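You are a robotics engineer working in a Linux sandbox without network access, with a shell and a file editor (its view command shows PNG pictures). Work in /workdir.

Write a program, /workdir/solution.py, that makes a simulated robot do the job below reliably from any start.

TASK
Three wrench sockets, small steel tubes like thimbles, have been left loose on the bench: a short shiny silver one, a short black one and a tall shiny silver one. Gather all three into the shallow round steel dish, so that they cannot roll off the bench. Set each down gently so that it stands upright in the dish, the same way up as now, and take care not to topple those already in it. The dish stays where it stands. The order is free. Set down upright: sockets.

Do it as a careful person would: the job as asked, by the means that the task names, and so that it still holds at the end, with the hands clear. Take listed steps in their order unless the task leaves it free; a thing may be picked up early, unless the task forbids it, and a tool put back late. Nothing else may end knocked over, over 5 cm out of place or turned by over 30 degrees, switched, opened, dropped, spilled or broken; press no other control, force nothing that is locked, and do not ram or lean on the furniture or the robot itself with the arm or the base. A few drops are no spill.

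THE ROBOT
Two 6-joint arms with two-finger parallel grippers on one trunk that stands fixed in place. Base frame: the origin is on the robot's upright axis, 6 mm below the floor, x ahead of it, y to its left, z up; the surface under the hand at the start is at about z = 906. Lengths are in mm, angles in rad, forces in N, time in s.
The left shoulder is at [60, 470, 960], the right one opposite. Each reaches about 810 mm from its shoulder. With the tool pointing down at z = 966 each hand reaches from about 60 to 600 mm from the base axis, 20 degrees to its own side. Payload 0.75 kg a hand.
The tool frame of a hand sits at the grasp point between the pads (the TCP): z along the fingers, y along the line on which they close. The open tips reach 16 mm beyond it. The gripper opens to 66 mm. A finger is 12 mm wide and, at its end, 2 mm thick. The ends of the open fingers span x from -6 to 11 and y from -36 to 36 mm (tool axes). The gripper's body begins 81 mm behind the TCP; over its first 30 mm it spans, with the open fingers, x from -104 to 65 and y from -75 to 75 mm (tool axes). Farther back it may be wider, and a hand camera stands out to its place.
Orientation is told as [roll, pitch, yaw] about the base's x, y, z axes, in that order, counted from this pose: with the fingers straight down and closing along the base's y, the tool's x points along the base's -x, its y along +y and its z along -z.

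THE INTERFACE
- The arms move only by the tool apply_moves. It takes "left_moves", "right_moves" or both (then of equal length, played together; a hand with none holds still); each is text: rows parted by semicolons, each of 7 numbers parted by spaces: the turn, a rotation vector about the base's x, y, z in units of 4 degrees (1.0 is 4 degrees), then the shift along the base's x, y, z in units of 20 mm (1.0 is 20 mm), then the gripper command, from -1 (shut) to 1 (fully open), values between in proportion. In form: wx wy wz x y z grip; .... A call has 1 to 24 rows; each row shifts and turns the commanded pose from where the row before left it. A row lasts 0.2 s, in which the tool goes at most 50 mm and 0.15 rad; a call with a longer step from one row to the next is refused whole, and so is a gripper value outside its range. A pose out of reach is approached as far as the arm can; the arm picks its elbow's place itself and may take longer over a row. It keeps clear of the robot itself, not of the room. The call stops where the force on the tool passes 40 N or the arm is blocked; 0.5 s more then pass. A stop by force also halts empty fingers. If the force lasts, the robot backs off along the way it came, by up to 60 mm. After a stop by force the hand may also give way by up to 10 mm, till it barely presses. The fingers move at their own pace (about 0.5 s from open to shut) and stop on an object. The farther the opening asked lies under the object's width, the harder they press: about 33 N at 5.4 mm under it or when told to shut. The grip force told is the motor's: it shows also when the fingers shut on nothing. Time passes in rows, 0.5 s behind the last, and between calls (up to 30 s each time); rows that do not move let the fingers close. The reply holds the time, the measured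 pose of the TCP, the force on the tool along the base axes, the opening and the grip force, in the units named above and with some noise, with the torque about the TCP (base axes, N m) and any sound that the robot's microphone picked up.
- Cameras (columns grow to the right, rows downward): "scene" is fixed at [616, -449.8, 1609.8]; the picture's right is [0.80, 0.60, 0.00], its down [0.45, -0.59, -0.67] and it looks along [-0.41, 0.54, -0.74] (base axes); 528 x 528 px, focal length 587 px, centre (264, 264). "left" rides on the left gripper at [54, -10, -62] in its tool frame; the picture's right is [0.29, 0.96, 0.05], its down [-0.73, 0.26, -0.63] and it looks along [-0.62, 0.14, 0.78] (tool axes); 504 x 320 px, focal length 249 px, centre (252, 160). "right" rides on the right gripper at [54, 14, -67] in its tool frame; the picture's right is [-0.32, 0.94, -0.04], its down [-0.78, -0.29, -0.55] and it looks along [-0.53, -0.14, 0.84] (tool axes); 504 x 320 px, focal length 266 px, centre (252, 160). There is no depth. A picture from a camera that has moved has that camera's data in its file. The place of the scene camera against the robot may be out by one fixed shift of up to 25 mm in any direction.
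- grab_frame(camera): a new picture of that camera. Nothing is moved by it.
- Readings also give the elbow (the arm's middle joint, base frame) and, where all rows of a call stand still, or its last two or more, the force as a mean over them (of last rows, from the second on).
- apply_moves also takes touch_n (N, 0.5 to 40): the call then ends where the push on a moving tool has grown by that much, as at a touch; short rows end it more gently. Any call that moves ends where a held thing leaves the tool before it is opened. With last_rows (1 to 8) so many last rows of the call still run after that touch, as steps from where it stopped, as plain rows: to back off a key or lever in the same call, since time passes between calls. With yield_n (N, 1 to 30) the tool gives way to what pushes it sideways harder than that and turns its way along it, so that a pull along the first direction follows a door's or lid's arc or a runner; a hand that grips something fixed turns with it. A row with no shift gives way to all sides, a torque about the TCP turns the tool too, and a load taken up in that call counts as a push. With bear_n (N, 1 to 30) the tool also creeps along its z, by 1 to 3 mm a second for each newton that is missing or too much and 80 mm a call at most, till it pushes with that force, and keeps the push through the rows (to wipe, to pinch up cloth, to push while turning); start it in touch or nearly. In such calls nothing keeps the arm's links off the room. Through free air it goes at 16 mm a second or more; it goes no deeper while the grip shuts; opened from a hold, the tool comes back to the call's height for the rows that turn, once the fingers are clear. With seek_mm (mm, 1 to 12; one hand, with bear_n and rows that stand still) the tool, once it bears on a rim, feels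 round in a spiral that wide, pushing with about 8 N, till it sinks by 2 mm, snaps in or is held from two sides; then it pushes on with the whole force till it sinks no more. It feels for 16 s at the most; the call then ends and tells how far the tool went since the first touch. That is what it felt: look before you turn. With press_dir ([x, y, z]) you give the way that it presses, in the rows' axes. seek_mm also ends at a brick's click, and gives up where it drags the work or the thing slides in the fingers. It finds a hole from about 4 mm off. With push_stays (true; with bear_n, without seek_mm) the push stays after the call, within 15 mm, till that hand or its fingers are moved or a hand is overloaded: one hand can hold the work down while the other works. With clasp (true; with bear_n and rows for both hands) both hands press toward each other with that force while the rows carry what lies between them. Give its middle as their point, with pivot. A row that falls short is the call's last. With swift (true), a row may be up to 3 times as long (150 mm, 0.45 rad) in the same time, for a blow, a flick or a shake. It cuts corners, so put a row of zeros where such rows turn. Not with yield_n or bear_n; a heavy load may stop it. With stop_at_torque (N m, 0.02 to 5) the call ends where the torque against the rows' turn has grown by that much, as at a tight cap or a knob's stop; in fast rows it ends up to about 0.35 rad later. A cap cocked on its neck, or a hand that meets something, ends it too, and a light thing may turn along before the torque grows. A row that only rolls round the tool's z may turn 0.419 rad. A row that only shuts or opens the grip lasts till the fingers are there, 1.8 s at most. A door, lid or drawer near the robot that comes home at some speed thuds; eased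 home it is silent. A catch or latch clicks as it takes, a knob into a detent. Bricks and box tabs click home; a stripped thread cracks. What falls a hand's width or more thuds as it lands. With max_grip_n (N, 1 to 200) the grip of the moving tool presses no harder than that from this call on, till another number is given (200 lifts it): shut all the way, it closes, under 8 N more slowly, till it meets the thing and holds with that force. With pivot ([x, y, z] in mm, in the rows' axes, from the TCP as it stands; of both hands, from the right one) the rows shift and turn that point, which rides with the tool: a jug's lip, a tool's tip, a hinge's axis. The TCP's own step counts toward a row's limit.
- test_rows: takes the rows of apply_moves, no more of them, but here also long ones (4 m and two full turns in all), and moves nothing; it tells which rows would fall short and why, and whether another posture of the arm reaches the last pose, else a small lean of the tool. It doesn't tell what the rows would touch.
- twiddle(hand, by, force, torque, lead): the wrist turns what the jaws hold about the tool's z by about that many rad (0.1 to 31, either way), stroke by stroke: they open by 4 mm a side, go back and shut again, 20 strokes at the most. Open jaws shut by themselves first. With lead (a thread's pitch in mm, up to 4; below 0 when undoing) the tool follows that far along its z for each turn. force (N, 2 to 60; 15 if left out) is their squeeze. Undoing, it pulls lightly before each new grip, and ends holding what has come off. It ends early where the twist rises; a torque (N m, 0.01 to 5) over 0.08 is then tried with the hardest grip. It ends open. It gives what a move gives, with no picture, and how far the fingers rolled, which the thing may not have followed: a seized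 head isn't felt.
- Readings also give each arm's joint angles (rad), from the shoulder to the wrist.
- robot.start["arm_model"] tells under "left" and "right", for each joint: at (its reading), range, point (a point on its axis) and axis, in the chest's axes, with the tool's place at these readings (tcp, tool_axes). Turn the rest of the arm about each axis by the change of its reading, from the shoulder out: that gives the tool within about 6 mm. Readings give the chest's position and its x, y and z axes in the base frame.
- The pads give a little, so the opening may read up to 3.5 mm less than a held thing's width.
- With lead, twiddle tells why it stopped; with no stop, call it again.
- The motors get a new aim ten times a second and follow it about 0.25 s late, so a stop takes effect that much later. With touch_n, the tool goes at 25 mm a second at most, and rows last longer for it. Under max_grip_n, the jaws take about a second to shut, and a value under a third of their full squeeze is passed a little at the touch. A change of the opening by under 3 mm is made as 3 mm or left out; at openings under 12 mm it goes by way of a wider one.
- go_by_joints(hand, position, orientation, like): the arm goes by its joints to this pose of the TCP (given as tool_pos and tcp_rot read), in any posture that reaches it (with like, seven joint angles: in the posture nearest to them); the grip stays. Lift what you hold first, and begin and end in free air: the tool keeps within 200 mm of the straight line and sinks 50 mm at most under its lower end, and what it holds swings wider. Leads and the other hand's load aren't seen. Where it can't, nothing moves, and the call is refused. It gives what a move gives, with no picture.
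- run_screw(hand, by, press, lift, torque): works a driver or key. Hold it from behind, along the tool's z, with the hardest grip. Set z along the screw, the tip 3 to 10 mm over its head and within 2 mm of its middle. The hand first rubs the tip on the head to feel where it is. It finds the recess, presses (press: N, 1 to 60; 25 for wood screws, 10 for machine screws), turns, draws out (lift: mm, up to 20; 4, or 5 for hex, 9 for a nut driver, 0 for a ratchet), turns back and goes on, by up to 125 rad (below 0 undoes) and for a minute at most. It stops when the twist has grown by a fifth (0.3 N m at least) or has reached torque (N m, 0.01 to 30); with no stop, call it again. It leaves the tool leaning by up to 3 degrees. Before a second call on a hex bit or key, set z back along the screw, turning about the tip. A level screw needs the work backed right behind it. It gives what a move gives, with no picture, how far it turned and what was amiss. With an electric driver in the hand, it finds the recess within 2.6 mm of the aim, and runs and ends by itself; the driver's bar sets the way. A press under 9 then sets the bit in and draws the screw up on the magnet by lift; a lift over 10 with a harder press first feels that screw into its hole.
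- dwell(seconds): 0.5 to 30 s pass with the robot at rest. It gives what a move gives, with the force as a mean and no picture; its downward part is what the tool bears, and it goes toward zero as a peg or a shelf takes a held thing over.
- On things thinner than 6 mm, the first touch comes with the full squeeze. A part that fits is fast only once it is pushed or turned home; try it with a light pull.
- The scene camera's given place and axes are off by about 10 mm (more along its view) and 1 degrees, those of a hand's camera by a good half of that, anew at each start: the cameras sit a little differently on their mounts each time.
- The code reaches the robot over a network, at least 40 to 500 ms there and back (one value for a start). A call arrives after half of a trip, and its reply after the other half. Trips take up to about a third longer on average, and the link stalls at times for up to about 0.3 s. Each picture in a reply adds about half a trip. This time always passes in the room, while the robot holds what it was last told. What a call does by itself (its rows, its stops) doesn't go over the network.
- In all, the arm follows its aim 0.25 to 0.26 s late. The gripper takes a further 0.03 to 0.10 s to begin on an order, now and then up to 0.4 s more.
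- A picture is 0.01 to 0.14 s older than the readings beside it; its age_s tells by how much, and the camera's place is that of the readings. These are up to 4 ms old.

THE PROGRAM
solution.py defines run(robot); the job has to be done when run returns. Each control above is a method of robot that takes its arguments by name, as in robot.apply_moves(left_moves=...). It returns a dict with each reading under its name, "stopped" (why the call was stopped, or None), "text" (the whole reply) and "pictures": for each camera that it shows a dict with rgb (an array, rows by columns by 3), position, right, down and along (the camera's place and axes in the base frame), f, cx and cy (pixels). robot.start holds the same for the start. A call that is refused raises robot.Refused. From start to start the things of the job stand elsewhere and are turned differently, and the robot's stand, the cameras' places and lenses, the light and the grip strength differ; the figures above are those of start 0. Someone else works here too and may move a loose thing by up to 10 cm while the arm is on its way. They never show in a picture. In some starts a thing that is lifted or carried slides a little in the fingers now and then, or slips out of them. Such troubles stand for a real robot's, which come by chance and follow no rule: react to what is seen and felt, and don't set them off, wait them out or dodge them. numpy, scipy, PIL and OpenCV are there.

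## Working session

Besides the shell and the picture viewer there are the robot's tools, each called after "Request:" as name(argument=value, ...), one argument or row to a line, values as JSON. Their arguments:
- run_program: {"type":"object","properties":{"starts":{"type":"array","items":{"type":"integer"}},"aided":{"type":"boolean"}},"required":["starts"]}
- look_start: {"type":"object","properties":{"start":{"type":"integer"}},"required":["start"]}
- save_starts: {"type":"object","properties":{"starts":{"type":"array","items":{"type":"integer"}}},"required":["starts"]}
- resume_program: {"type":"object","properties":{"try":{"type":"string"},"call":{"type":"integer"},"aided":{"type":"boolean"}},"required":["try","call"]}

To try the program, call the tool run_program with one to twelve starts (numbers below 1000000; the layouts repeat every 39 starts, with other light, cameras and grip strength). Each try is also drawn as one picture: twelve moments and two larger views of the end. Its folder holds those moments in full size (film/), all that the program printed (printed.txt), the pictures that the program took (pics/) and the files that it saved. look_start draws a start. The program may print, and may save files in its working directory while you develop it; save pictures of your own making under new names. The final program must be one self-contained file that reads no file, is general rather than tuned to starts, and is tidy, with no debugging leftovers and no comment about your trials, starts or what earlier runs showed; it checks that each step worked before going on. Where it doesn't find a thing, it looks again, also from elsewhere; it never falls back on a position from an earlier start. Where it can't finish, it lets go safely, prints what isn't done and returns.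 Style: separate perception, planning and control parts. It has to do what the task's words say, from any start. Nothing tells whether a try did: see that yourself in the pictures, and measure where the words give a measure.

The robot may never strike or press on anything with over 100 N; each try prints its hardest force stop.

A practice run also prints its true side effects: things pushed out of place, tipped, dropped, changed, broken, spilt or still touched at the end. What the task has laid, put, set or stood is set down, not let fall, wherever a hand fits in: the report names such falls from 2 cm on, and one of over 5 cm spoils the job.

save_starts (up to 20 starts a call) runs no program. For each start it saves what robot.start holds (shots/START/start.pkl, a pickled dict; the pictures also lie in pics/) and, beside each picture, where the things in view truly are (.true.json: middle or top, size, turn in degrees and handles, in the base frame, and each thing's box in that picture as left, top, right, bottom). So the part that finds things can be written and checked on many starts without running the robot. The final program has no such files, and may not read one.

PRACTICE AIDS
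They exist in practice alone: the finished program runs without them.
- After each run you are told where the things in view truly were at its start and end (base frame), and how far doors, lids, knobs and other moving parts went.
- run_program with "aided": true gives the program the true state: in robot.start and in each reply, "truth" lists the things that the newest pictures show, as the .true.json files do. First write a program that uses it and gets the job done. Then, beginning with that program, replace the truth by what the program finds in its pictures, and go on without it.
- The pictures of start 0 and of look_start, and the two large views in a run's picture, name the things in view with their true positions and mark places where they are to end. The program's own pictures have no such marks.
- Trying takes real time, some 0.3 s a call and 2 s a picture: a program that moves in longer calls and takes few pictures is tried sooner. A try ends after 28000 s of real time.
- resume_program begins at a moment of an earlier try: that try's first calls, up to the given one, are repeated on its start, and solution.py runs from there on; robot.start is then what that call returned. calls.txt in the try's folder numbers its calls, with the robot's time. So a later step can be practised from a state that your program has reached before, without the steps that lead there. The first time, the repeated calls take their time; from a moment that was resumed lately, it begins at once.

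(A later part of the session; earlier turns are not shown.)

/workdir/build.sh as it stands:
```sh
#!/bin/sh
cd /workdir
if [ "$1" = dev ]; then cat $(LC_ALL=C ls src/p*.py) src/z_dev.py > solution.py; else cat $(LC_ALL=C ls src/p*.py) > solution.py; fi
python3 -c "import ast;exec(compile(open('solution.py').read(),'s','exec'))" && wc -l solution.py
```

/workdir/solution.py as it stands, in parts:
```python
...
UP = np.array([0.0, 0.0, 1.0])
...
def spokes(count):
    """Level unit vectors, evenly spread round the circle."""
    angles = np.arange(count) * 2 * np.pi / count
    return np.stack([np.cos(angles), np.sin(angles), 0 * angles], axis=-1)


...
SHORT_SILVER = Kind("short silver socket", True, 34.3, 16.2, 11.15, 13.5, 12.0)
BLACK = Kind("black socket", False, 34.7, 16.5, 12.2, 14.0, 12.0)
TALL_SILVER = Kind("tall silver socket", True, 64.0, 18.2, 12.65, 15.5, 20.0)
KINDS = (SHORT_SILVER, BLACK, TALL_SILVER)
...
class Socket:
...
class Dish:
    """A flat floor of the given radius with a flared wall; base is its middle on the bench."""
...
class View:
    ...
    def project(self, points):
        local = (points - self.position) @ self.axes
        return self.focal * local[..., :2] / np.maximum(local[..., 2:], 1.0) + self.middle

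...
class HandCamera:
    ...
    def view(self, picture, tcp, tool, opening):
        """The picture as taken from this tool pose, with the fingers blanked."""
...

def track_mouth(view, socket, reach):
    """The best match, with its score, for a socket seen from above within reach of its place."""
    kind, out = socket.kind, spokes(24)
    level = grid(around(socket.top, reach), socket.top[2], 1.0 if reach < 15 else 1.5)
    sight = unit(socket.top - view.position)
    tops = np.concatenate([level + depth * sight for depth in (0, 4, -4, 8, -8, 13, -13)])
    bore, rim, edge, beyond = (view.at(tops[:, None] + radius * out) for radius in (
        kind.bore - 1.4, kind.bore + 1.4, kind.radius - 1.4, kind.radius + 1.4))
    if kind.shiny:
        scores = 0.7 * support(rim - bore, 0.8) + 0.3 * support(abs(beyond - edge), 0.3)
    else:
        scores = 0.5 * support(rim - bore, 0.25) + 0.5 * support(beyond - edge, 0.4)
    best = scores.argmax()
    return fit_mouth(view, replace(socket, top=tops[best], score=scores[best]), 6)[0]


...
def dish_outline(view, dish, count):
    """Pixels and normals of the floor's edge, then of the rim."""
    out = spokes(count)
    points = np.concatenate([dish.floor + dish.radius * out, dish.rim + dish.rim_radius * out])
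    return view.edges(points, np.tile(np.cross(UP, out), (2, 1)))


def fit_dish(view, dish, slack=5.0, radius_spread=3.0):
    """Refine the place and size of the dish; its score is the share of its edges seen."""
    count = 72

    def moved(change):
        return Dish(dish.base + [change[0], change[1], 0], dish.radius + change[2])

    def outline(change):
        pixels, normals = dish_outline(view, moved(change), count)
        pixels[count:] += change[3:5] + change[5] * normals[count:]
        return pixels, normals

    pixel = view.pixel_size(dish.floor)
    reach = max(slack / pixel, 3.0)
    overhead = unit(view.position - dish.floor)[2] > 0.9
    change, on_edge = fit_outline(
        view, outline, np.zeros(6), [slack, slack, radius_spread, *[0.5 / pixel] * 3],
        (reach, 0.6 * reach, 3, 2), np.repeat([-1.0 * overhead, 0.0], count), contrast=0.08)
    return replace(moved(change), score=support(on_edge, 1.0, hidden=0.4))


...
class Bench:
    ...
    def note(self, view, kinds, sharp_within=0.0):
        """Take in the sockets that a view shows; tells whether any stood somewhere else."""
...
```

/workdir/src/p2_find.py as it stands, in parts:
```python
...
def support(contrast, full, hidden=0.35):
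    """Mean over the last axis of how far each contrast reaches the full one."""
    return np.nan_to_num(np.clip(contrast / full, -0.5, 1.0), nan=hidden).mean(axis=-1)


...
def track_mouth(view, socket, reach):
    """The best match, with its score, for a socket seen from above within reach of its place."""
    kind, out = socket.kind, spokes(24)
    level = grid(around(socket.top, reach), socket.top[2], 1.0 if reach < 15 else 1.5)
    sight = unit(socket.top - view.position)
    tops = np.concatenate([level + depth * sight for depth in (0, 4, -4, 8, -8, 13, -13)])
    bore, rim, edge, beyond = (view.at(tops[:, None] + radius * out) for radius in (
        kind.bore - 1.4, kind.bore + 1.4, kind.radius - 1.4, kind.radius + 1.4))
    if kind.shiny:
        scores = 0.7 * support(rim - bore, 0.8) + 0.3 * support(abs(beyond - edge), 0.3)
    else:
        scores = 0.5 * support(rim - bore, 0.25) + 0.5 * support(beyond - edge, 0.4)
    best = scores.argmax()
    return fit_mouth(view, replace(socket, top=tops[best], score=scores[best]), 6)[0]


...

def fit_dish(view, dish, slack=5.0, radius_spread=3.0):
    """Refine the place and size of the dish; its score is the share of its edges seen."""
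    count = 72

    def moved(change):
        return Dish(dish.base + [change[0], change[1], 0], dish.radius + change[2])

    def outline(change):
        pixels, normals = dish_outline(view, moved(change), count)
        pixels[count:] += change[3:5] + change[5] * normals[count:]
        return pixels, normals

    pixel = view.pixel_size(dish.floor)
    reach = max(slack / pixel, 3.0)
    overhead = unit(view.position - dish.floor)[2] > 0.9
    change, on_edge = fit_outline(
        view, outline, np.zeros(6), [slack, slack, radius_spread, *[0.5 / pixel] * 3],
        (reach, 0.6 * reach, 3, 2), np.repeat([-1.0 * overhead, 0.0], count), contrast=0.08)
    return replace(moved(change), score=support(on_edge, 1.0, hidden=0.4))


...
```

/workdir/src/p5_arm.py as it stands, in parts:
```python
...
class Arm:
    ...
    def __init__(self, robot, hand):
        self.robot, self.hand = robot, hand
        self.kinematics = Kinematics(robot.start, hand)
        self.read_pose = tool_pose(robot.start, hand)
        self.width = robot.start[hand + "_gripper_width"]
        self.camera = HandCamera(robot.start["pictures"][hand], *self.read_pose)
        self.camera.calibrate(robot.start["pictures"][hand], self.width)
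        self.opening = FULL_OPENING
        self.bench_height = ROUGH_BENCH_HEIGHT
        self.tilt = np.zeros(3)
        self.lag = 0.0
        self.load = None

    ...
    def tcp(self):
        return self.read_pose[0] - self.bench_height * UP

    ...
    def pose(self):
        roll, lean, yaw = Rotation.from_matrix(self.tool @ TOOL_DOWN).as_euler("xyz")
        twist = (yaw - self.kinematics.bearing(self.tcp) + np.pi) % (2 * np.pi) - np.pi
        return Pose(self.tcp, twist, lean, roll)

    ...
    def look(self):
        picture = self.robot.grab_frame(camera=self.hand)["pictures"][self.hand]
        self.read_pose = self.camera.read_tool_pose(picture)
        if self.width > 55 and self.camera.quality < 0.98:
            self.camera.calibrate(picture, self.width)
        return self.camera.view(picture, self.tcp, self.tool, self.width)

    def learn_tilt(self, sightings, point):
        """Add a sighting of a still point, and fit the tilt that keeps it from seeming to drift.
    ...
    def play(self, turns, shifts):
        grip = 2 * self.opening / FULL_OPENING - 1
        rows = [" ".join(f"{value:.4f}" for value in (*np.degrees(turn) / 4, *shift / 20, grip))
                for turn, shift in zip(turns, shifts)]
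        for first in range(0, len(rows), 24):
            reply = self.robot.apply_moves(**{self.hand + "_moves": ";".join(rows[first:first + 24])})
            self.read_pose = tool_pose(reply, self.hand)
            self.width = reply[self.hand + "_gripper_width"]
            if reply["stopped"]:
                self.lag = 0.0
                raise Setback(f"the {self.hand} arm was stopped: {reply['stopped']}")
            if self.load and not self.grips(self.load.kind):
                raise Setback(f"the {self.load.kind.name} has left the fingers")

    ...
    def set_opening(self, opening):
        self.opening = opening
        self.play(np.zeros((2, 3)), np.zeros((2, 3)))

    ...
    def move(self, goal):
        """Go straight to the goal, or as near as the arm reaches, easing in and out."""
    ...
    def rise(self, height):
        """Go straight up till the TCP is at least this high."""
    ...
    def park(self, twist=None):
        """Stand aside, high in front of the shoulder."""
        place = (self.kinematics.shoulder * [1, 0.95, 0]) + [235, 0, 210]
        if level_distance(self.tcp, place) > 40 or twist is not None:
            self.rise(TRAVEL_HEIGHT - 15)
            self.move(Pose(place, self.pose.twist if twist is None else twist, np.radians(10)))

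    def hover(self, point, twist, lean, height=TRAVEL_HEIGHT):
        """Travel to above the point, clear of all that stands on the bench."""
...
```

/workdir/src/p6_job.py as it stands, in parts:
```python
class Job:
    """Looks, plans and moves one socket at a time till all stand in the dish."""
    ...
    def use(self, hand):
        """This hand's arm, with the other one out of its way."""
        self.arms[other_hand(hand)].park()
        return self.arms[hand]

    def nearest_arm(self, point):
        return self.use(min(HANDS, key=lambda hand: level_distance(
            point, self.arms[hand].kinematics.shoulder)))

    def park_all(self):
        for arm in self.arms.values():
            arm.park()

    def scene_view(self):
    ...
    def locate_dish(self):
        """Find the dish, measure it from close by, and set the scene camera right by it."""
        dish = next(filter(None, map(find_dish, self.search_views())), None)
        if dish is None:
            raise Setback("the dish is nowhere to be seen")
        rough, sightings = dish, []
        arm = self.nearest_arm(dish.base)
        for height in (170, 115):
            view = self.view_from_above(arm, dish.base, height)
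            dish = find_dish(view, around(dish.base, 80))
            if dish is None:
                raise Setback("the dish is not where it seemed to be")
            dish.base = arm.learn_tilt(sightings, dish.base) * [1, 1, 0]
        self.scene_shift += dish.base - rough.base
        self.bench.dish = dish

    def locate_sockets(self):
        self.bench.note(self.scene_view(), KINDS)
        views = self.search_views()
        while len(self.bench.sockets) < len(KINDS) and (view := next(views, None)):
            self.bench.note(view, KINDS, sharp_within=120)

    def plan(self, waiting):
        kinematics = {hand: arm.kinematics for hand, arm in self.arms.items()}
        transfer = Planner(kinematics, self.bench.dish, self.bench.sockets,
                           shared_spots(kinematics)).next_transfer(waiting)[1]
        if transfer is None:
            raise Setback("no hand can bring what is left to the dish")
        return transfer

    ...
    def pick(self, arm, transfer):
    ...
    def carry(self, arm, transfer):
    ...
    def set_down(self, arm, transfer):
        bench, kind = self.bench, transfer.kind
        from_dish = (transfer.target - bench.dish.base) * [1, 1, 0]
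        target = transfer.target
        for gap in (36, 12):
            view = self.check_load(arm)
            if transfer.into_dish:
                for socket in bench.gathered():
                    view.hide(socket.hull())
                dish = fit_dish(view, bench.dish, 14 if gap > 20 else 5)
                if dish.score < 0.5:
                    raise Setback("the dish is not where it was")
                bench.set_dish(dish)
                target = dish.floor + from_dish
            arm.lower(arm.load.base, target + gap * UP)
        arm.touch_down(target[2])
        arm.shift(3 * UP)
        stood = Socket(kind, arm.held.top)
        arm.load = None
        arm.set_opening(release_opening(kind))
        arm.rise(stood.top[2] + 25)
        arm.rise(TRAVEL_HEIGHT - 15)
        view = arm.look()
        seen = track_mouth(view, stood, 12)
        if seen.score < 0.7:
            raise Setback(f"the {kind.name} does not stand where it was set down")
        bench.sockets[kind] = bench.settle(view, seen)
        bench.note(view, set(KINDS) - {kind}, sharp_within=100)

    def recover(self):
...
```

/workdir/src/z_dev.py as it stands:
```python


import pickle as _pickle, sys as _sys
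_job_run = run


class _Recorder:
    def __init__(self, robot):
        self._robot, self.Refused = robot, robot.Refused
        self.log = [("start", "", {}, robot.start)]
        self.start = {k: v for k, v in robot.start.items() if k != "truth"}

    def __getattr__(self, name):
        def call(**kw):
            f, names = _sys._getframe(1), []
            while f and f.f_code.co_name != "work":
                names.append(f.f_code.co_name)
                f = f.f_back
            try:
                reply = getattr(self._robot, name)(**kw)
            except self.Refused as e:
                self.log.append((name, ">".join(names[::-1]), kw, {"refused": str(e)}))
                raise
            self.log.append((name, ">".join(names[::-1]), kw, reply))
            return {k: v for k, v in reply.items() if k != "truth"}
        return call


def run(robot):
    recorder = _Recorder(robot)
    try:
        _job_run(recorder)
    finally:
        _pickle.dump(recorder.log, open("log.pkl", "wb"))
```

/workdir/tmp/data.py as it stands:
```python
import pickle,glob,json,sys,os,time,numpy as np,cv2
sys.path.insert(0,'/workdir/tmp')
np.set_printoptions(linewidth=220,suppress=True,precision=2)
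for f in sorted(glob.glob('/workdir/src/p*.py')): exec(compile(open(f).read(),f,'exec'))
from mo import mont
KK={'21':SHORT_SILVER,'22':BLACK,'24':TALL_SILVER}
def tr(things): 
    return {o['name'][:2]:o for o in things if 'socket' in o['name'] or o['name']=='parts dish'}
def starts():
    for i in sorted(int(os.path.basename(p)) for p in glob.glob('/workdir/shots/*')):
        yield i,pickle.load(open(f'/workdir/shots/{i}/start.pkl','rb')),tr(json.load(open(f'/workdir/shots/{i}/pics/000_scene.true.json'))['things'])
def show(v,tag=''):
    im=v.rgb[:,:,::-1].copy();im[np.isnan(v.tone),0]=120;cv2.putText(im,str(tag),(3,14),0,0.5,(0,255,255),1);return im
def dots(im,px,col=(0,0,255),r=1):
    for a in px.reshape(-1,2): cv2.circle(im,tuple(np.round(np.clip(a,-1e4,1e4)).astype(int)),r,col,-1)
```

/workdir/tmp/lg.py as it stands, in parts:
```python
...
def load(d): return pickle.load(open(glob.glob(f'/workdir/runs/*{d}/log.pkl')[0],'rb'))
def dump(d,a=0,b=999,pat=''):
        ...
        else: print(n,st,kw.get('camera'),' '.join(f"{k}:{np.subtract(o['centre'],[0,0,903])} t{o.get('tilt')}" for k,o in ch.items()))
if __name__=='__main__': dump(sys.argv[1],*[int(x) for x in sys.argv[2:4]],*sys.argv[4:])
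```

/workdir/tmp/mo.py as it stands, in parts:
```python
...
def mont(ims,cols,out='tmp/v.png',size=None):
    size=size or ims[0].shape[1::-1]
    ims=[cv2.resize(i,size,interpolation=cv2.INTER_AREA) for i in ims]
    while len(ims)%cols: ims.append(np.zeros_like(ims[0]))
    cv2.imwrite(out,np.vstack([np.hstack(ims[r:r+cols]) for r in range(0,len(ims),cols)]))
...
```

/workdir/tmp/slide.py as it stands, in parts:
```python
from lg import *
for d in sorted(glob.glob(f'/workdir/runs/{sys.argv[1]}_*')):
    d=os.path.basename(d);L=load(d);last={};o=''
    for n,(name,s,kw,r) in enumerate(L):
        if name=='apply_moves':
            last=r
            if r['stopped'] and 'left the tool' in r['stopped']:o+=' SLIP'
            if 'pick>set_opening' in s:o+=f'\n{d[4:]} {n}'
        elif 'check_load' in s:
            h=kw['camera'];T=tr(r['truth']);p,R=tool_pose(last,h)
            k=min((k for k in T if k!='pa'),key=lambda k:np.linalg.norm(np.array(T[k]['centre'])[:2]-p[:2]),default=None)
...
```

Request:
run_program(
  starts=[8,10,15,3,13,14,16,17,18,19],
  aided=true,
)

```text
start 8: the program ran to its end; ended at 189 s after 150 calls; force stops 0; side effects: none; picture: runs/008_start8/film.png
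truly, at the start (base frame, mm): 21 mm socket middle [483.0, 193.0, 914.0], turned 66.0 degrees; parts dish middle [549.0, 79.0, 914.0], turned 177.0 degrees; 22 mm impact socket middle [436.0, -86.0, 914.0], turned 31.0 degrees; 24 mm deep socket middle [353.0, 31.0, 929.0], turned -11.0 degrees; radiator cap middle [676.0, 197.0, 904.0], turned -42.0 degrees
truly, at the end (base frame, mm): 21 mm socket middle [522.0, 96.0, 919.0], turned 51.0 degrees; parts dish middle [549.0, 79.0, 914.0], turned 177.0 degrees; 22 mm impact socket middle [557.0, 45.0, 919.0], turned 57.0 degrees; 24 mm deep socket middle [574.0, 103.0, 933.0], turned 0.0 degrees; rubber mallet middle [633.0, -470.0, 926.0], turned -133.0 degrees
truly, parts that move: bulb test button slides from 0 (shut) to 4 (open) mm: -0 at the start, -0 to -0 on the way, -0 at the end

start 10: the program crashed; ended at 125 s after 102 calls; force stops 0; side effects: none; picture: runs/008_start10/film.png
truly, at the start (base frame, mm): 21 mm socket middle [463.0, 241.0, 916.0], turned -58.0 degrees; parts dish middle [555.0, 102.0, 915.0], turned 166.0 degrees; 22 mm impact socket middle [579.0, -43.0, 916.0], turned 44.0 degrees; 24 mm deep socket middle [419.0, 82.0, 931.0], turned -77.0 degrees
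truly, at the end (base frame, mm): 21 mm socket middle [586.0, 92.0, 920.0], turned -75.0 degrees; parts dish middle [555.0, 102.0, 915.0], turned 166.0 degrees; 22 mm impact socket middle [579.0, -43.0, 916.0], turned 44.0 degrees; 24 mm deep socket middle [533.0, 73.0, 935.0], turned -83.0 degrees; tool battery middle [692.0, -73.0, 931.0], turned -57.0 degrees; tool battery middle [678.0, -215.0, 931.0], turned -108.0 degrees; radiator cap middle [702.0, 102.0, 906.0], turned -63.0 degrees
Looking again: the black socket is not where it was.
Traceback (most recent call last):
  File "solution.py", line 1210, in run
    _job_run(recorder)
    ~~~~~~~~^^^^^^^^^^
  File "solution.py", line 1178, in run
    Job(robot).work()
    ~~~~~~~~~~~~~~~^^
  File "solution.py", line 1164, in work
    if self.step():
       ~~~~~~~~~^^
  File "solution.py", line 1156, in step
    self.pick(arm, transfer)
    ~~~~~~~~~^^^^^^^^^^^^^^^
  File "solution.py", line 1070, in pick
    arm.move(Pose(socket.top + gap * UP, transfer.pick_twist, transfer.lean))
    ~~~~~~~~^^^^^^^^^^^^^^^^^^^^^^^^^^^^^^^^^^^^^^^^^^^^^^^^^^^^^^^^^^^^^^^^^
  File "solution.py", line 918, in move
    self.follow(between(start, goal, np.interp(eased * done[-1], done, shares)))
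    ~~~~~~~~~~~^^^^^^^^^^^^^^^^^^^^^^^^^^^^^^^^^^^^^^^^^^^^^^^^^^^^^^^^^^^^^^^^^
  File "solution.py", line 903, in follow
    self.play((tools[1:] * tools[:-1].inv()).as_rotvec(),
    ~~~~~~~~~^^^^^^^^^^^^^^^^^^^^^^^^^^^^^^^^^^^^^^^^^^^^
  File "solution.py", line 877, in play
    reply = self.robot.apply_moves(**{self.hand + "_moves": ";".join(rows[first:first + 24])})
  File "solution.py", line 1198, in call
    reply = getattr(self._robot, name)(**kw)
Refused: row 1 steps farther than a row can; nothing moved

start 15: the program ran to its end; ended at 296 s after 214 calls; force stops 0; side effects: mm socket tipped; picture: runs/008_start15/film.png
truly, at the start (base frame, mm): 21 mm socket middle [512.0, 155.0, 920.0], turned 145.0 degrees; parts dish middle [545.0, -109.0, 918.0], turned -12.0 degrees; 22 mm impact socket middle [517.0, -241.0, 920.0], turned 76.0 degrees; 24 mm deep socket middle [455.0, 89.0, 935.0], turned 6.0 degrees; tool battery middle [643.0, -341.0, 935.0], turned -102.0 degrees; tool battery middle [695.0, -219.0, 935.0], turned -96.0 degrees; radiator cap middle [691.0, -39.0, 910.0], turned -101.0 degrees
truly, at the end (base frame, mm): 21 mm socket middle [482.0, -24.0, 918.0], turned -62.0 degrees; parts dish middle [545.0, -109.0, 918.0], turned -12.0 degrees; 22 mm impact socket middle [532.0, -134.0, 924.0], turned 84.0 degrees; 24 mm deep socket middle [573.0, -95.0, 939.0], turned -21.0 degrees; tool battery middle [643.0, -341.0, 935.0], turned -102.0 degrees
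truly, parts that move: vent button slides from 0 (shut) to 4 (open) mm: -0 at the start, -0 to -0 on the way, -0 at the end; bulb test button slides from 0 (shut) to 4 (open) mm: -0 at the start, -0 to -0 on the way, -0 at the end
Looking again: the right arm was stopped: stopped in row 1 (right hand): the held thing left the tool; the com
Not done: the short silver socket does not stand in the dish.

start 3: the program ran to its end; ended at 184 s after 149 calls; force stops 0; side effects: none; picture: runs/008_start3/film.png
truly, at the start (base frame, mm): 21 mm socket middle [490.0, 291.0, 918.0], turned -63.0 degrees; parts dish middle [578.0, 109.0, 917.0], turned -164.0 degrees; 22 mm impact socket middle [420.0, -33.0, 918.0], turned 106.0 degrees; 24 mm deep socket middle [384.0, 158.0, 933.0], turned -148.0 degrees
truly, at the end (base frame, mm): 21 mm socket middle [594.0, 78.0, 922.0], turned -65.0 degrees; parts dish middle [578.0, 109.0, 917.0], turned -164.0 degrees; 22 mm impact socket middle [547.0, 107.0, 922.0], turned 144.0 degrees; 24 mm deep socket middle [593.0, 136.0, 937.0], turned -126.0 degrees
truly, parts that move: vent button slides from 0 (shut) to 4 (open) mm: -0 at the start, -0 to -0 on the way, -0 at the end
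Looking again: the short silver socket is not where it was.

start 13: the program ran to its end; ended at 332 s after 198 calls; force stops 0; side effects: impact socket tipped; picture: runs/008_start13/film.png
truly, at the start (base frame, mm): 21 mm socket middle [397.0, 286.0, 915.0], turned 173.0 degrees; parts dish middle [502.0, 65.0, 913.0], turned -176.0 degrees; 22 mm impact socket middle [448.0, -122.0, 915.0], turned -168.0 degrees; 24 mm deep socket middle [345.0, 194.0, 929.0], turned 43.0 degrees; tool battery middle [660.0, -201.0, 929.0], turned -100.0 degrees
truly, at the end (base frame, mm): 21 mm socket middle [499.0, 92.0, 919.0], turned 152.0 degrees; parts dish middle [505.0, 64.0, 913.0], turned -175.0 degrees; 22 mm impact socket middle [538.0, 51.0, 918.0], turned -99.0 degrees; 24 mm deep socket middle [482.0, 36.0, 933.0], turned 44.0 degrees
truly, parts that move: vent button slides from 0 (shut) to 4 (open) mm: -0 at the start, -0 to -0 on the way, -0 at the end; bulb test button slides from 0 (shut) to 4 (open) mm: -0 at the start, -0 to -0 on the way, -0 at the end
Looking again: the left arm was stopped: stopped in row 9 (left hand): the held thing left the tool; the comma
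Looking again: the dish is not where it was.
Not done: the black socket does not stand in the dish.

start 14: the program ran to its end; ended at 214 s after 184 calls; force stops 0; side effects: none; picture: runs/008_start14/film.png
truly, at the start (base frame, mm): 21 mm socket middle [402.0, 169.0, 917.0], turned -24.0 degrees; parts dish middle [526.0, 152.0, 916.0], turned -75.0 degrees; 22 mm impact socket middle [452.0, -106.0, 917.0], turned 158.0 degrees; 24 mm deep socket middle [313.0, 52.0, 931.0], turned -86.0 degrees; tool battery middle [664.0, -48.0, 931.0], turned -70.0 degrees; radiator cap middle [658.0, 100.0, 906.0], turned -76.0 degrees
truly, at the end (base frame, mm): 21 mm socket middle [493.0, 153.0, 921.0], turned -10.0 degrees; parts dish middle [526.0, 152.0, 916.0], turned -75.0 degrees; 22 mm impact socket middle [545.0, 122.0, 921.0], turned -177.0 degrees; 24 mm deep socket middle [545.0, 179.0, 936.0], turned -58.0 degrees
truly, parts that move: bulb test button slides from 0 (shut) to 4 (open) mm: -0 at the start, -0 to -0 on the way, -0 at the end; spark button slides from 0 (shut) to 4 (open) mm: -0 at the start, -0 to -0 on the way, -0 at the end; vent button slides from 0 (shut) to 4 (open) mm: -0 at the start, -0 to -0 on the way, -0 at the end; cap tester pump turns from 0 (shut) to 32 (open) degrees: -0 at the start, -0 to -0 on the way, -0 at the end

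start 16: the program ran to its end; ended at 136 s after 127 calls; force stops 0; side effects: none; picture: runs/008_start16/film.png
truly, at the start (base frame, mm): 21 mm socket middle [405.0, 125.0, 917.0], turned -100.0 degrees; parts dish middle [493.0, -77.0, 916.0], turned 81.0 degrees; 22 mm impact socket middle [560.0, -208.0, 917.0], turned 103.0 degrees; 24 mm deep socket middle [349.0, -80.0, 931.0], turned 175.0 degrees; tool battery middle [676.0, -297.0, 931.0], turned -110.0 degrees; tool battery middle [696.0, -146.0, 931.0], turned -93.0 degrees
truly, at the end (base frame, mm): 21 mm socket middle [513.0, -50.0, 921.0], turned -117.0 degrees; parts dish middle [493.0, -77.0, 916.0], turned 81.0 degrees; 22 mm impact socket middle [460.0, -74.0, 921.0], turned 101.0 degrees; 24 mm deep socket middle [508.0, -103.0, 936.0], turned 162.0 degrees; 68 mm wheel bearing middle [660.0, 580.0, 910.0], turned 8.0 degrees
truly, parts that move: vent button slides from 0 (shut) to 4 (open) mm: -0 at the start, -0 to -0 on the way, -0 at the end; bulb test button slides from 0 (shut) to 4 (open) mm: -0 at the start, -0 to -0 on the way, -0 at the end
Looking again: the dish is not where it was.

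start 17: the program ran to its end; ended at 170 s after 145 calls; force stops 0; side effects: none; picture: runs/008_start17/film.png
truly, at the start (base frame, mm): 21 mm socket middle [457.0, 112.0, 922.0], turned 61.0 degrees; parts dish middle [471.0, -49.0, 921.0], turned -165.0 degrees; 22 mm impact socket middle [580.0, -247.0, 922.0], turned 137.0 degrees; 24 mm deep socket middle [361.0, -19.0, 937.0], turned 26.0 degrees; tool battery middle [652.0, -125.0, 937.0], turned -53.0 degrees
truly, at the end (base frame, mm): 21 mm socket middle [454.0, -20.0, 926.0], turned 69.0 degrees; parts dish middle [471.0, -49.0, 921.0], turned -165.0 degrees; 22 mm impact socket middle [461.0, -77.0, 927.0], turned 148.0 degrees; 24 mm deep socket middle [505.0, -49.0, 941.0], turned 19.0 degrees
truly, parts that move: vent button slides from 0 (shut) to 4 (open) mm: -0 at the start, -0 to -0 on the way, -0 at the end
Looking again: the short silver socket is not where it was.

start 18: the program ran to its end; ended at 239 s after 192 calls; force stops 0; side effects: mm socket tipped; picture: runs/008_start18/film.png
truly, at the start (base frame, mm): 21 mm socket middle [411.0, 188.0, 910.0], turned 159.0 degrees; parts dish middle [511.0, 32.0, 910.0], turned 97.0 degrees; 22 mm impact socket middle [579.0, -159.0, 910.0], turned -142.0 degrees; 24 mm deep socket middle [337.0, -42.0, 925.0], turned 64.0 degrees
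truly, at the end (base frame, mm): 21 mm socket middle [375.0, 170.0, 908.0], turned 155.0 degrees; parts dish middle [511.0, 32.0, 910.0], turned 97.0 degrees; 22 mm impact socket middle [496.0, 8.0, 914.0], turned -137.0 degrees; 24 mm deep socket middle [498.0, 61.0, 929.0], turned 86.0 degrees
Looking again: the left arm was stopped: stopped in row 2 (left hand): the held thing left the tool; the comma
Looking again: the tall silver socket is not where it was.
Not done: the short silver socket does not stand in the dish.

start 19: the program ran to its end; ended at 261 s after 189 calls; force stops 0; side effects: none; picture: runs/008_start19/film.png
truly, at the start (base frame, mm): 21 mm socket middle [442.0, 250.0, 918.0], turned -80.0 degrees; parts dish middle [532.0, 51.0, 916.0], turned 73.0 degrees; 22 mm impact socket middle [448.0, -90.0, 918.0], turned -25.0 degrees; 24 mm deep socket middle [381.0, 214.0, 933.0], turned 131.0 degrees
truly, at the end (base frame, mm): 21 mm socket middle [525.0, 78.0, 922.0], turned -99.0 degrees; parts dish middle [532.0, 51.0, 916.0], turned 73.0 degrees; 22 mm impact socket middle [564.0, 45.0, 922.0], turned 7.0 degrees; 24 mm deep socket middle [513.0, 31.0, 937.0], turned 117.0 degrees
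truly, parts that move: bulb test button slides from 0 (shut) to 4 (open) mm: -0 at the start, -0 to -0 on the way, -0 at the end
Looking again: the black socket is not where it was.
```

```bash
cd /workdir/tmp && cat > slips.py <<'E'
from lg import *
for d in sorted(glob.glob(f'/workdir/runs/{sys.argv[1]}_*')):
    d=os.path.basename(d);L=load(d)
    for n,(name,s,kw,r) in enumerate(L):
        if name=='apply_moves' and 'left the tool' in (r.get('stopped') or ''):
            print('==',d);a=max(i for i in range(n) if 'set_opening' in L[i][1]);dump(d,a,n+4)
E
python3 slips.py 008 | cut -c1-170; python3 slide.py 008 | grep -E "start1[358]"
```

```text
== 008_start13
65 pick>set_opening l t119 n2 d [0. 0. 0.] p [427.2 -19.9  10.8] F [-2  3  5] w 32.2  
66 pick>check_load>look left 
67 carry>rise>move>follow l t121 n3 d [-0.1  0.1 58.6] p [424.8 -18.5  34.8] F [  1  -1 -11] w 32.2  
68 carry>rise>move>follow l t122 n1 d [ 2.2 -0.9  9. ] p [427.6 -19.9  44.2] F [  0  -1 -11] w 32.2  
69 carry>check_load>look left 22:[422. -39.  46.] t0
70 carry>scene_view scene 
71 carry>rise>move>follow l t124 n2 d [-0.4  0.6 18.7] p [428.3 -20.1  61.3] F [  0  -2 -12] w 32.2  
72 carry>move>follow l t128 n9 d [102.6  86.7 -26.7] p [529.3  66.3  67. ] F [-4  3 -2] w 0.0  row 9 (left hand): the held thing left the tool; the comman 
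73 recover>set_opening l t129 n2 d [0. 0. 0.] p [529.1  66.1  66.9] F [-4  3 -3] w 48.4  
74 recover>rise>move>follow l t131 n4 d [ 0.2 -0.2 53.6] p [529.8  66.8 126.9] F [-20  21 -10] w 48.4  
75 locate_sockets>scene_view scene 
76 locate_sockets>search_views>park_all>park>move>follow l t137 n21 d [-240.8  381.    84.3] p [293.8 446.  216.4] F [12 -3  6] w 48.4  
== 008_start15
67 pick>set_opening r t95 n2 d [0. 0. 0.] p [419.4 -18.1  26.2] F [ 1 -2  5] w 30.9  
68 pick>check_load>look right 
69 carry>rise>move>follow r t96 n3 d [-0.1 -0.2 57.2] p [417.8 -19.2  52.4] F [ -1  -2 -11] w 30.9  
70 carry>rise>move>follow r t97 n1 d [1.4 1.1 6.3] p [419.  -17.6  59.5] F [ -1  -1 -11] w 32.2  
71 carry>check_load>look right 21:[437.  -2.  23.] t33
72 carry>scene_view scene 21:[468.   0.  15.] t83
73 carry>rise>move>follow r t99 n2 d [-0.3 -0.5 16.4] p [418.6 -16.4  65.3] F [-2 -3 -1] w 0.0  row 1 (right hand): the held thing left the tool; the comma 
74 recover>set_opening r t100 n2 d [0. 0. 0.] p [418.3 -16.2  65.2] F [-3 -3 -1] w 48.0  
75 recover>rise>move>follow r t102 n3 d [-1.8 -2.8 92.8] p [419.6 -15.8 142.4] F [-2 -4 -9] w 48.0  
76 locate_sockets>scene_view scene 
77 locate_sockets>search_views>park_all>park>move>follow r t107 n19 d [-128.7 -428.9   57.8] p [ 291.6 -447.1  224.2] F [7 3 4] w 48.0  
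== 008_start18
24 pick>set_opening l t35 n2 d [0. 0. 0.] p [411.5 188.1  13.1] F [ 6 -3 11] w 31.4  
25 pick>check_load>look left 
26 carry>rise>move>follow l t36 n3 d [-0.1  0.1 51.9] p [407.3 190.   43. ] F [  0   2 -11] w 31.4  
27 carry>check_load>look left 
28 carry>scene_view scene 
29 carry>rise>move>follow l t39 n2 d [-0.7  0.5 22.9] p [406.7 189.8  68.9] F [-4  3 -2] w 0.0  row 2 (left hand): the held thing left the tool; the comman 
30 recover>set_opening l t41 n2 d [0. 0. 0.] p [406.7 189.8  68.9] F [-4  2 -2] w 47.6  
31 recover>rise>move>follow l t42 n3 d [-2.6  1.8 71.4] p [405.  189.9 125.6] F [ -1   0 -10] w 47.6  
32 locate_sockets>scene_view scene 
33 locate_sockets>search_views>park_all>park>move>follow l t46 n12 d [-113.2  254.9   66.9] p [296.  443.8 209.3] F [10 -2  4] w 47.6  Traceback (most recent call last):
  File "/workdir/tmp/slide.py", line 7, in <module>
    if r['stopped'] and 'left the tool' in r['stopped']:o+=' SLIP'
       ~^^^^^^^^^^^
KeyError: 'stopped'
```

```bash
cd /workdir/tmp && sed -i "s/if r\['stopped'\] and/if r.get('stopped') and/" slide.py && cat > pics.py <<'E'
from lg import *
ims=[]
for a in sys.argv[1:]:
    d,ns=a.split(':');L=load(d)
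    for n in map(int,ns.split(',')):
        r=L[n][3];im=list(r['pictures'].values())[0]['rgb'][:,:,::-1].copy()
        if im.shape[0]>400: im=im[190:510,12:516].copy()
        cv2.putText(im,f'{d} {n}',(3,14),0,0.5,(0,255,255),1);ims.append(im)
mont(ims,3,'v.png')
E
python3 - <<'E'
from lg import *
L=load('008_start15')
for n in range(69,74):
    r=L[n][3];print(n,r.get('time_s'),r.get('right_gripper_width'),r.get('right_grasp_force'),[ (p['age_s']) for p in (r.get('pictures') or {}).values()],r['text'][-150:].replace('\n','|'))
for d in ('008_start15','008_start13','008_start18'):print([n for n,e in enumerate(load(d)) if e[0]=='grab_frame' and 'search' in e[1]][:9])
E
python3 lg.py 008_start10 92 103 | cut -c1-160; python3 pics.py 008_start15:68,71,72 008_start13:69,75,77
```

```text
69 96.0 30.9 32.7 [] llow a turn about the tool's z of: [5.411, -0.524]|chest position: [-0.1, -0.1, 960.0]|chest axes: [[1.0, 0.0, 0.0], [0.0, 1.0, 0.0], [0.0, 0.0, 1.0]]
70 96.8 32.2 0.6 [] llow a turn about the tool's z of: [5.411, -0.524]|chest position: [-0.1, -0.1, 960.0]|chest axes: [[1.0, 0.0, 0.0], [0.0, 1.0, 0.0], [0.0, 0.0, 1.0]]
71 None None None [0.034] taken
72 None None None [0.018] taken
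73 98.8 0.0 25.2 [] , 0.0, 0.0], [0.0, 1.0, 0.0], [0.0, 0.0, 1.0]]|stopped in row 1 (right hand): the held thing left the tool; the commanded pose is now the measured one
[3, 78, 80, 82, 84, 87, 89, 91, 136]
[3, 77, 79, 81, 83, 86, 88, 90, 128]
[3, 10, 34, 36, 38, 40, 43, 45, 47]
92 locate_sockets>scene_view scene 
93 use>park>move>follow l t105 n20 d [-238.4  370.5   93.8] p [296.4 445.7 228. ] F [11 -4  8] w 47.6  
94 pick>hover>park>move>follow r t110 n24 d [ 2.6 -0.7 -6.9] p [ 292.8 -447.9  216.2] F [13  2  9] w 59.0  
95 pick>hover>park>move>follow r t115 n23 d [ 2.3  1.  -6.5] p [ 295.4 -447.7  210.5] F [7 1 7] w 59.0  
96 pick>hover>move>follow r t120 n22 d [273.4 382.3 -91.9] p [566.4 -67.3 111. ] F [-23 -22  -9] w 59.0  
97 pick>sight>look right 
98 recover>rise>move>follow r t122 n3 d [ 0.1  0.1 22.3] p [567.  -67.4 133.9] F [-24 -22 -11] w 59.0  
99 locate_sockets>scene_view scene 
100 pick>hover>move>follow r t124 n4 d [-1.5 14.  23.6] p [569.  -50.2 135.2] F [26 23  7] w 59.0  
101 pick>sight>look right 
102 pick>move>follow {'refused': 'row 1 steps farther than a row can; nothing moved'}
```

View /workdir/tmp/v.png

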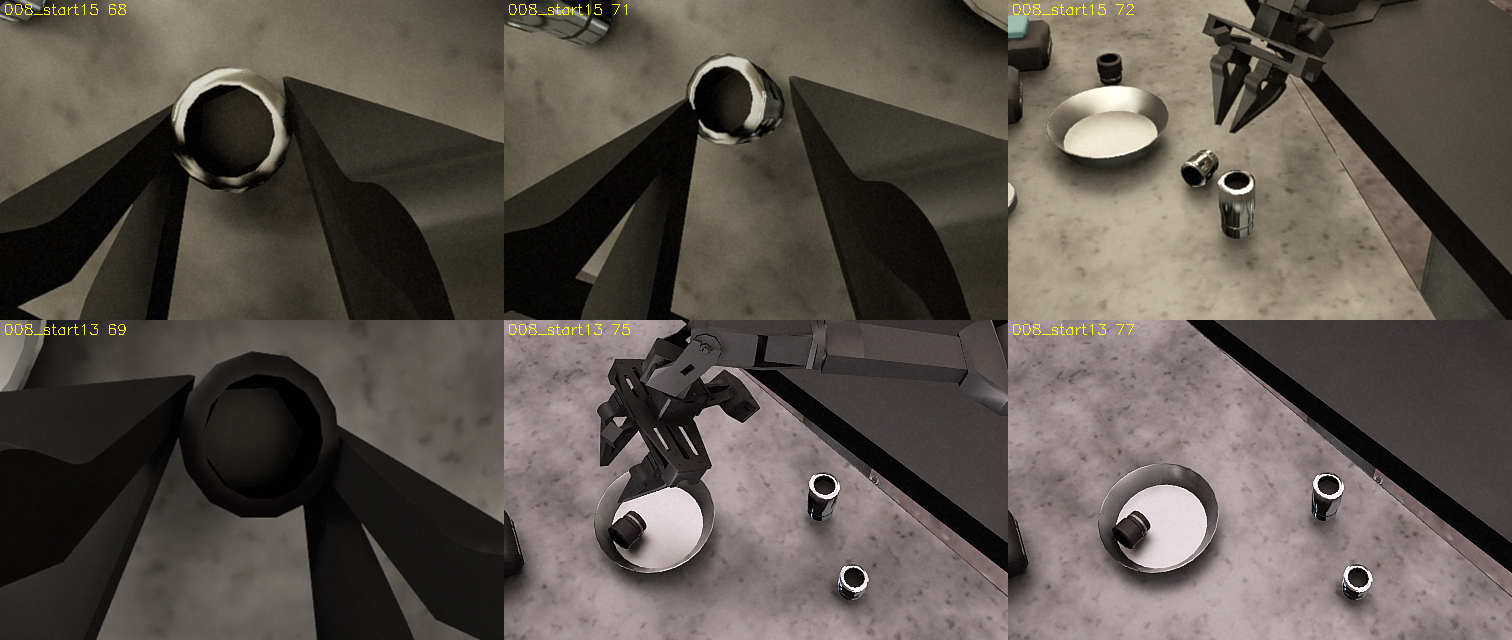

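```bash
cd /workdir/tmp && python3 - <<'E'
from lg import *
print(tr(load('008_start13')[77][3]['truth'])['22'])
print(tr(load('007_start15')[146][3]['truth'])['24'])
print(load('008_start10')[102][2])
E
cat > replay.py <<'E'
from lg import *
class Done(Exception):pass
class Fake:
    class Refused(Exception):pass
    def __init__(s,L):s.L=L;s.start=L[0][3];s.n=0
    def __getattr__(s,name):
        def call(**kw):
            s.n+=1
            if s.n>=len(s.L) or s.L[s.n][0]!=name:raise Done(s.n)
            if 'refused' in s.L[s.n][3]: raise s.Refused()
            return s.L[s.n][3]
        return call
def replay(d,hooks,own=True):
    """hooks: name -> f(n,args,result)"""
    G={'__name__':'data'};exec(open(glob.glob(f'/workdir/runs/*{d}/solution.py')[0] if own else '/workdir/solution.py').read(),G);r=Fake(load(d))
    for k,h in hooks.items():
        holder,attr=(G[k.split('.')[0]],k.split('.')[1]) if '.' in k else (None,k)
        def mk(f,h):
            def w(*a,**kw): x=f(*a,**kw);h(r.n,a,x);return x
            return w
        if holder: setattr(holder,attr,mk(getattr(holder,attr),h))
        else: G[k]=mk(G[k],h)
    G['print']=lambda *a:print('  ##',r.n,*a)
    try:G['_job_run'](r)
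    except (Done,Fake.Refused) as e:print('ended',e,len(r.L))
E
python3 - <<'E'
from replay import *
ims=[]
def tm(n,a,x):
    if x.score<.75 and 'held' and n in range(90,110) : print(n,'mouth',a[1].top,x.top,x.score);im=show(a[0],n);dots(im,a[0].project(a[1].top+16*spokes(20)));ims.append(im)
replay('008_start10',{'track_mouth':tm})
def fd(n,a,x):
    if len(a)==3 and x.score<.62: print(n,'dish',a[1].base,x.base,x.radius,x.score);im=show(a[0],n);dots(im,dish_outline(a[0],x,40)[0]);dots(im,dish_outline(a[0],a[1],40)[0],(0,255,0));ims.append(im)
replay('008_start16',{'fit_dish':fd})
mont(ims[:6],3,'v.png')
E
```

```text
{'name': '22 mm impact socket', 'centre': [538.0, 52.0, 918.0], 'size': [34.0, 34.0, 35.0], 'yaw': -100.0, 'tilt': 82, 'foot_top_z': [893.0, 942.0]}
{'name': '24 mm deep socket', 'centre': [550.0, 101.0, 920.0], 'size': [37.0, 37.0, 64.0], 'yaw': 168.0, 'tilt': 86, 'foot_top_z': [894.0, 946.0]}
{'right_moves': '-0.4405 0.4728 -0.0068 0.4482 0.3806 -2.4936 0.7879;-0.0284 0.0345 -0.0068 0.3130 0.2535 -1.1141 0.7879'}
97 mouth [580.32 -50.32  34.7 ] [580.65 -38.71  33.01] 0.73035973
  ## 97 Looking again: the black socket is not where it was.
ended  103
28 dish [496.73 -81.1   -0.  ] [494.45 -80.05   0.  ] 59.67773772604427 0.48055555555555557
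  ## 28 Looking again: the dish is not where it was.
105 dish [492.27 -78.76   0.  ] [493.75 -77.59   0.  ] 58.77946473676333 0.5958333333333334
110 dish [493.75 -77.59   0.  ] [494.46 -78.04   0.  ] 58.444988360108205 0.5791666666666667
```

View /workdir/tmp/v.png

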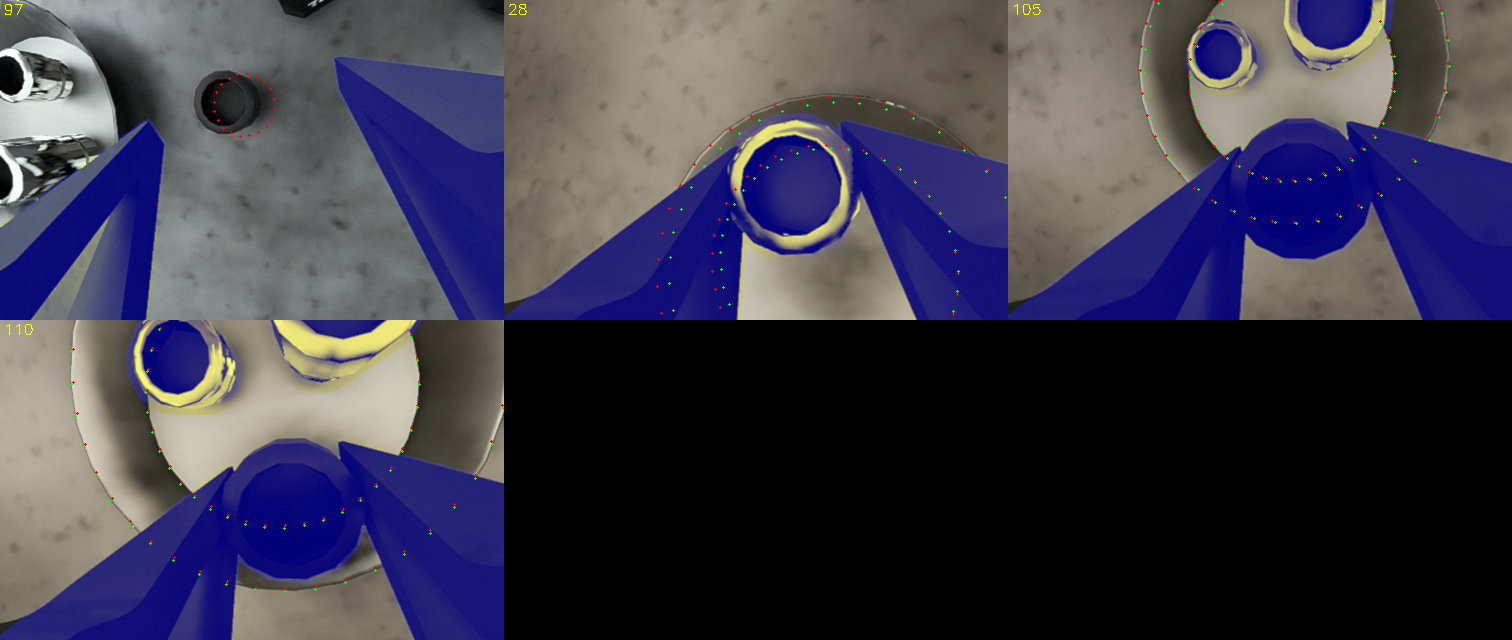

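```bash
cd /workdir && python3 - <<'E'
s=open('src/p2_find.py').read()
s=s.replace("def fit_dish(view, dish, slack=5.0, radius_spread=3.0):","def fit_dish(view, dish, slack=5.0, freedom=1.0):")
s=s.replace("[slack, slack, radius_spread, *[0.5 / pixel] * 3]","[slack, slack, 3 * freedom, *[0.5 * freedom / pixel] * 3]")
s=s.replace("0.5 * support(rim - bore, 0.25)","0.5 * support(rim - bore, 0.18)")
open('src/p2_find.py','w').write(s)
s=open('src/p6_job.py').read()
s=s.replace("14 if gap > 20 else 5)","14 if gap > 20 else 5, freedom=0.1)").replace("dish.score < 0.5","dish.score < 0.43")
s=s.replace('''            dish.base = arm.learn_tilt(sightings, dish.base) * [1, 1, 0]
''','''            base = view.position + (dish.base - view.position) * rough.radius / dish.radius
            base = arm.learn_tilt(sightings, base)
            arm.bench_height += base[2]
            dish = Dish(base * [1, 1, 0], rough.radius)
''')
open('src/p6_job.py','w').write(s)
s=open('src/p5_arm.py').read()
s=s.replace('''        rows = [" ".join(f"{value:.4f}" for value in (*np.degrees(turn) / 4, *shift / 20, grip))
                for turn, shift in zip(turns, shifts)]
''','''        rows = []
        for turn, shift in zip(turns, shifts):
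            parts = int(max(np.linalg.norm(turn) / 0.145, np.linalg.norm(shift) / 48)) + 1
            row = (*np.degrees(turn) / 4 / parts, *shift / 20 / parts, grip)
            rows += [" ".join(f"{value:.4f}" for value in row)] * parts
''')
open('src/p5_arm.py','w').write(s)
E
cat > tmp/exp_drop.py <<'E'


def _job_run(robot):
    job = Job(robot); rng = np.random.default_rng(int(abs(robot.start['left_tool_pos'][0]) * 10))
    job.locate_dish(); job.locate_sockets()
    def truth(kind):
        for e in robot.log[::-1]:
            for o in e[3].get('truth') or []:
                if o['name'][:5] == {SHORT_SILVER: '21 mm', BLACK: '22 mm', TALL_SILVER: '24 mm'}[kind]: return o
    todo = list(KINDS)
    for _ in range(6):
        if not todo: break
        try:
            job.bench.note(job.scene_view(), todo)
            t = job.plan([k for k in todo if k in job.bench.sockets]); arm = job.use(t.hand); job.pick(arm, t)
            todo.remove(t.kind); mode = len(todo)
            if mode == 1 and t.into_dish: job.carry(arm, t)
            else: arm.rise(arm.tcp[2] + 30)
            if mode < 2: arm.move(replace(arm.pose, roll=rng.choice([-1, 1]) * 0.45))
            arm.look(); before = truth(t.kind)
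            arm.load = None; arm.set_opening(arm.width + (3.2 if mode == 2 else 8)); robot.dwell(seconds=2)
        except Setback as e:
            print(str(e)[:60]); job.recover()
            if t.kind in todo: continue
        arm.rise(120); arm.opening = 66; arm.park(); job.scene_view(); o = truth(t.kind)
        print(t.kind.name[:5], mode, np.subtract(o['centre'], before['centre']), o['tilt'])
        c = np.array(o['centre']) * [1, 1, 0]
        if o['tilt'] < 20 or o['centre'][2] < 880:
            job.bench.sockets[t.kind] = Socket(t.kind, c + t.kind.height * UP); continue
        arm = job.nearest_arm(c); side = np.sign(arm.pose.twist); arm.opening = 66
        try:
            for h, tw, le in ((180, 150, 28), (120, 150, 28), (95, 100, 10), (90, 150, 0), (80, 150, 35)):
                arm.hover(c, side * np.radians(tw), np.radians(le), h); arm.look()
        except Setback as e: print(str(e)[:60])
        arm.rise(125)
    job.park_all(); job.scene_view()
E
./build.sh dev && cat tmp/exp_drop.py >> solution.py
```

```text
1218 solution.py
```

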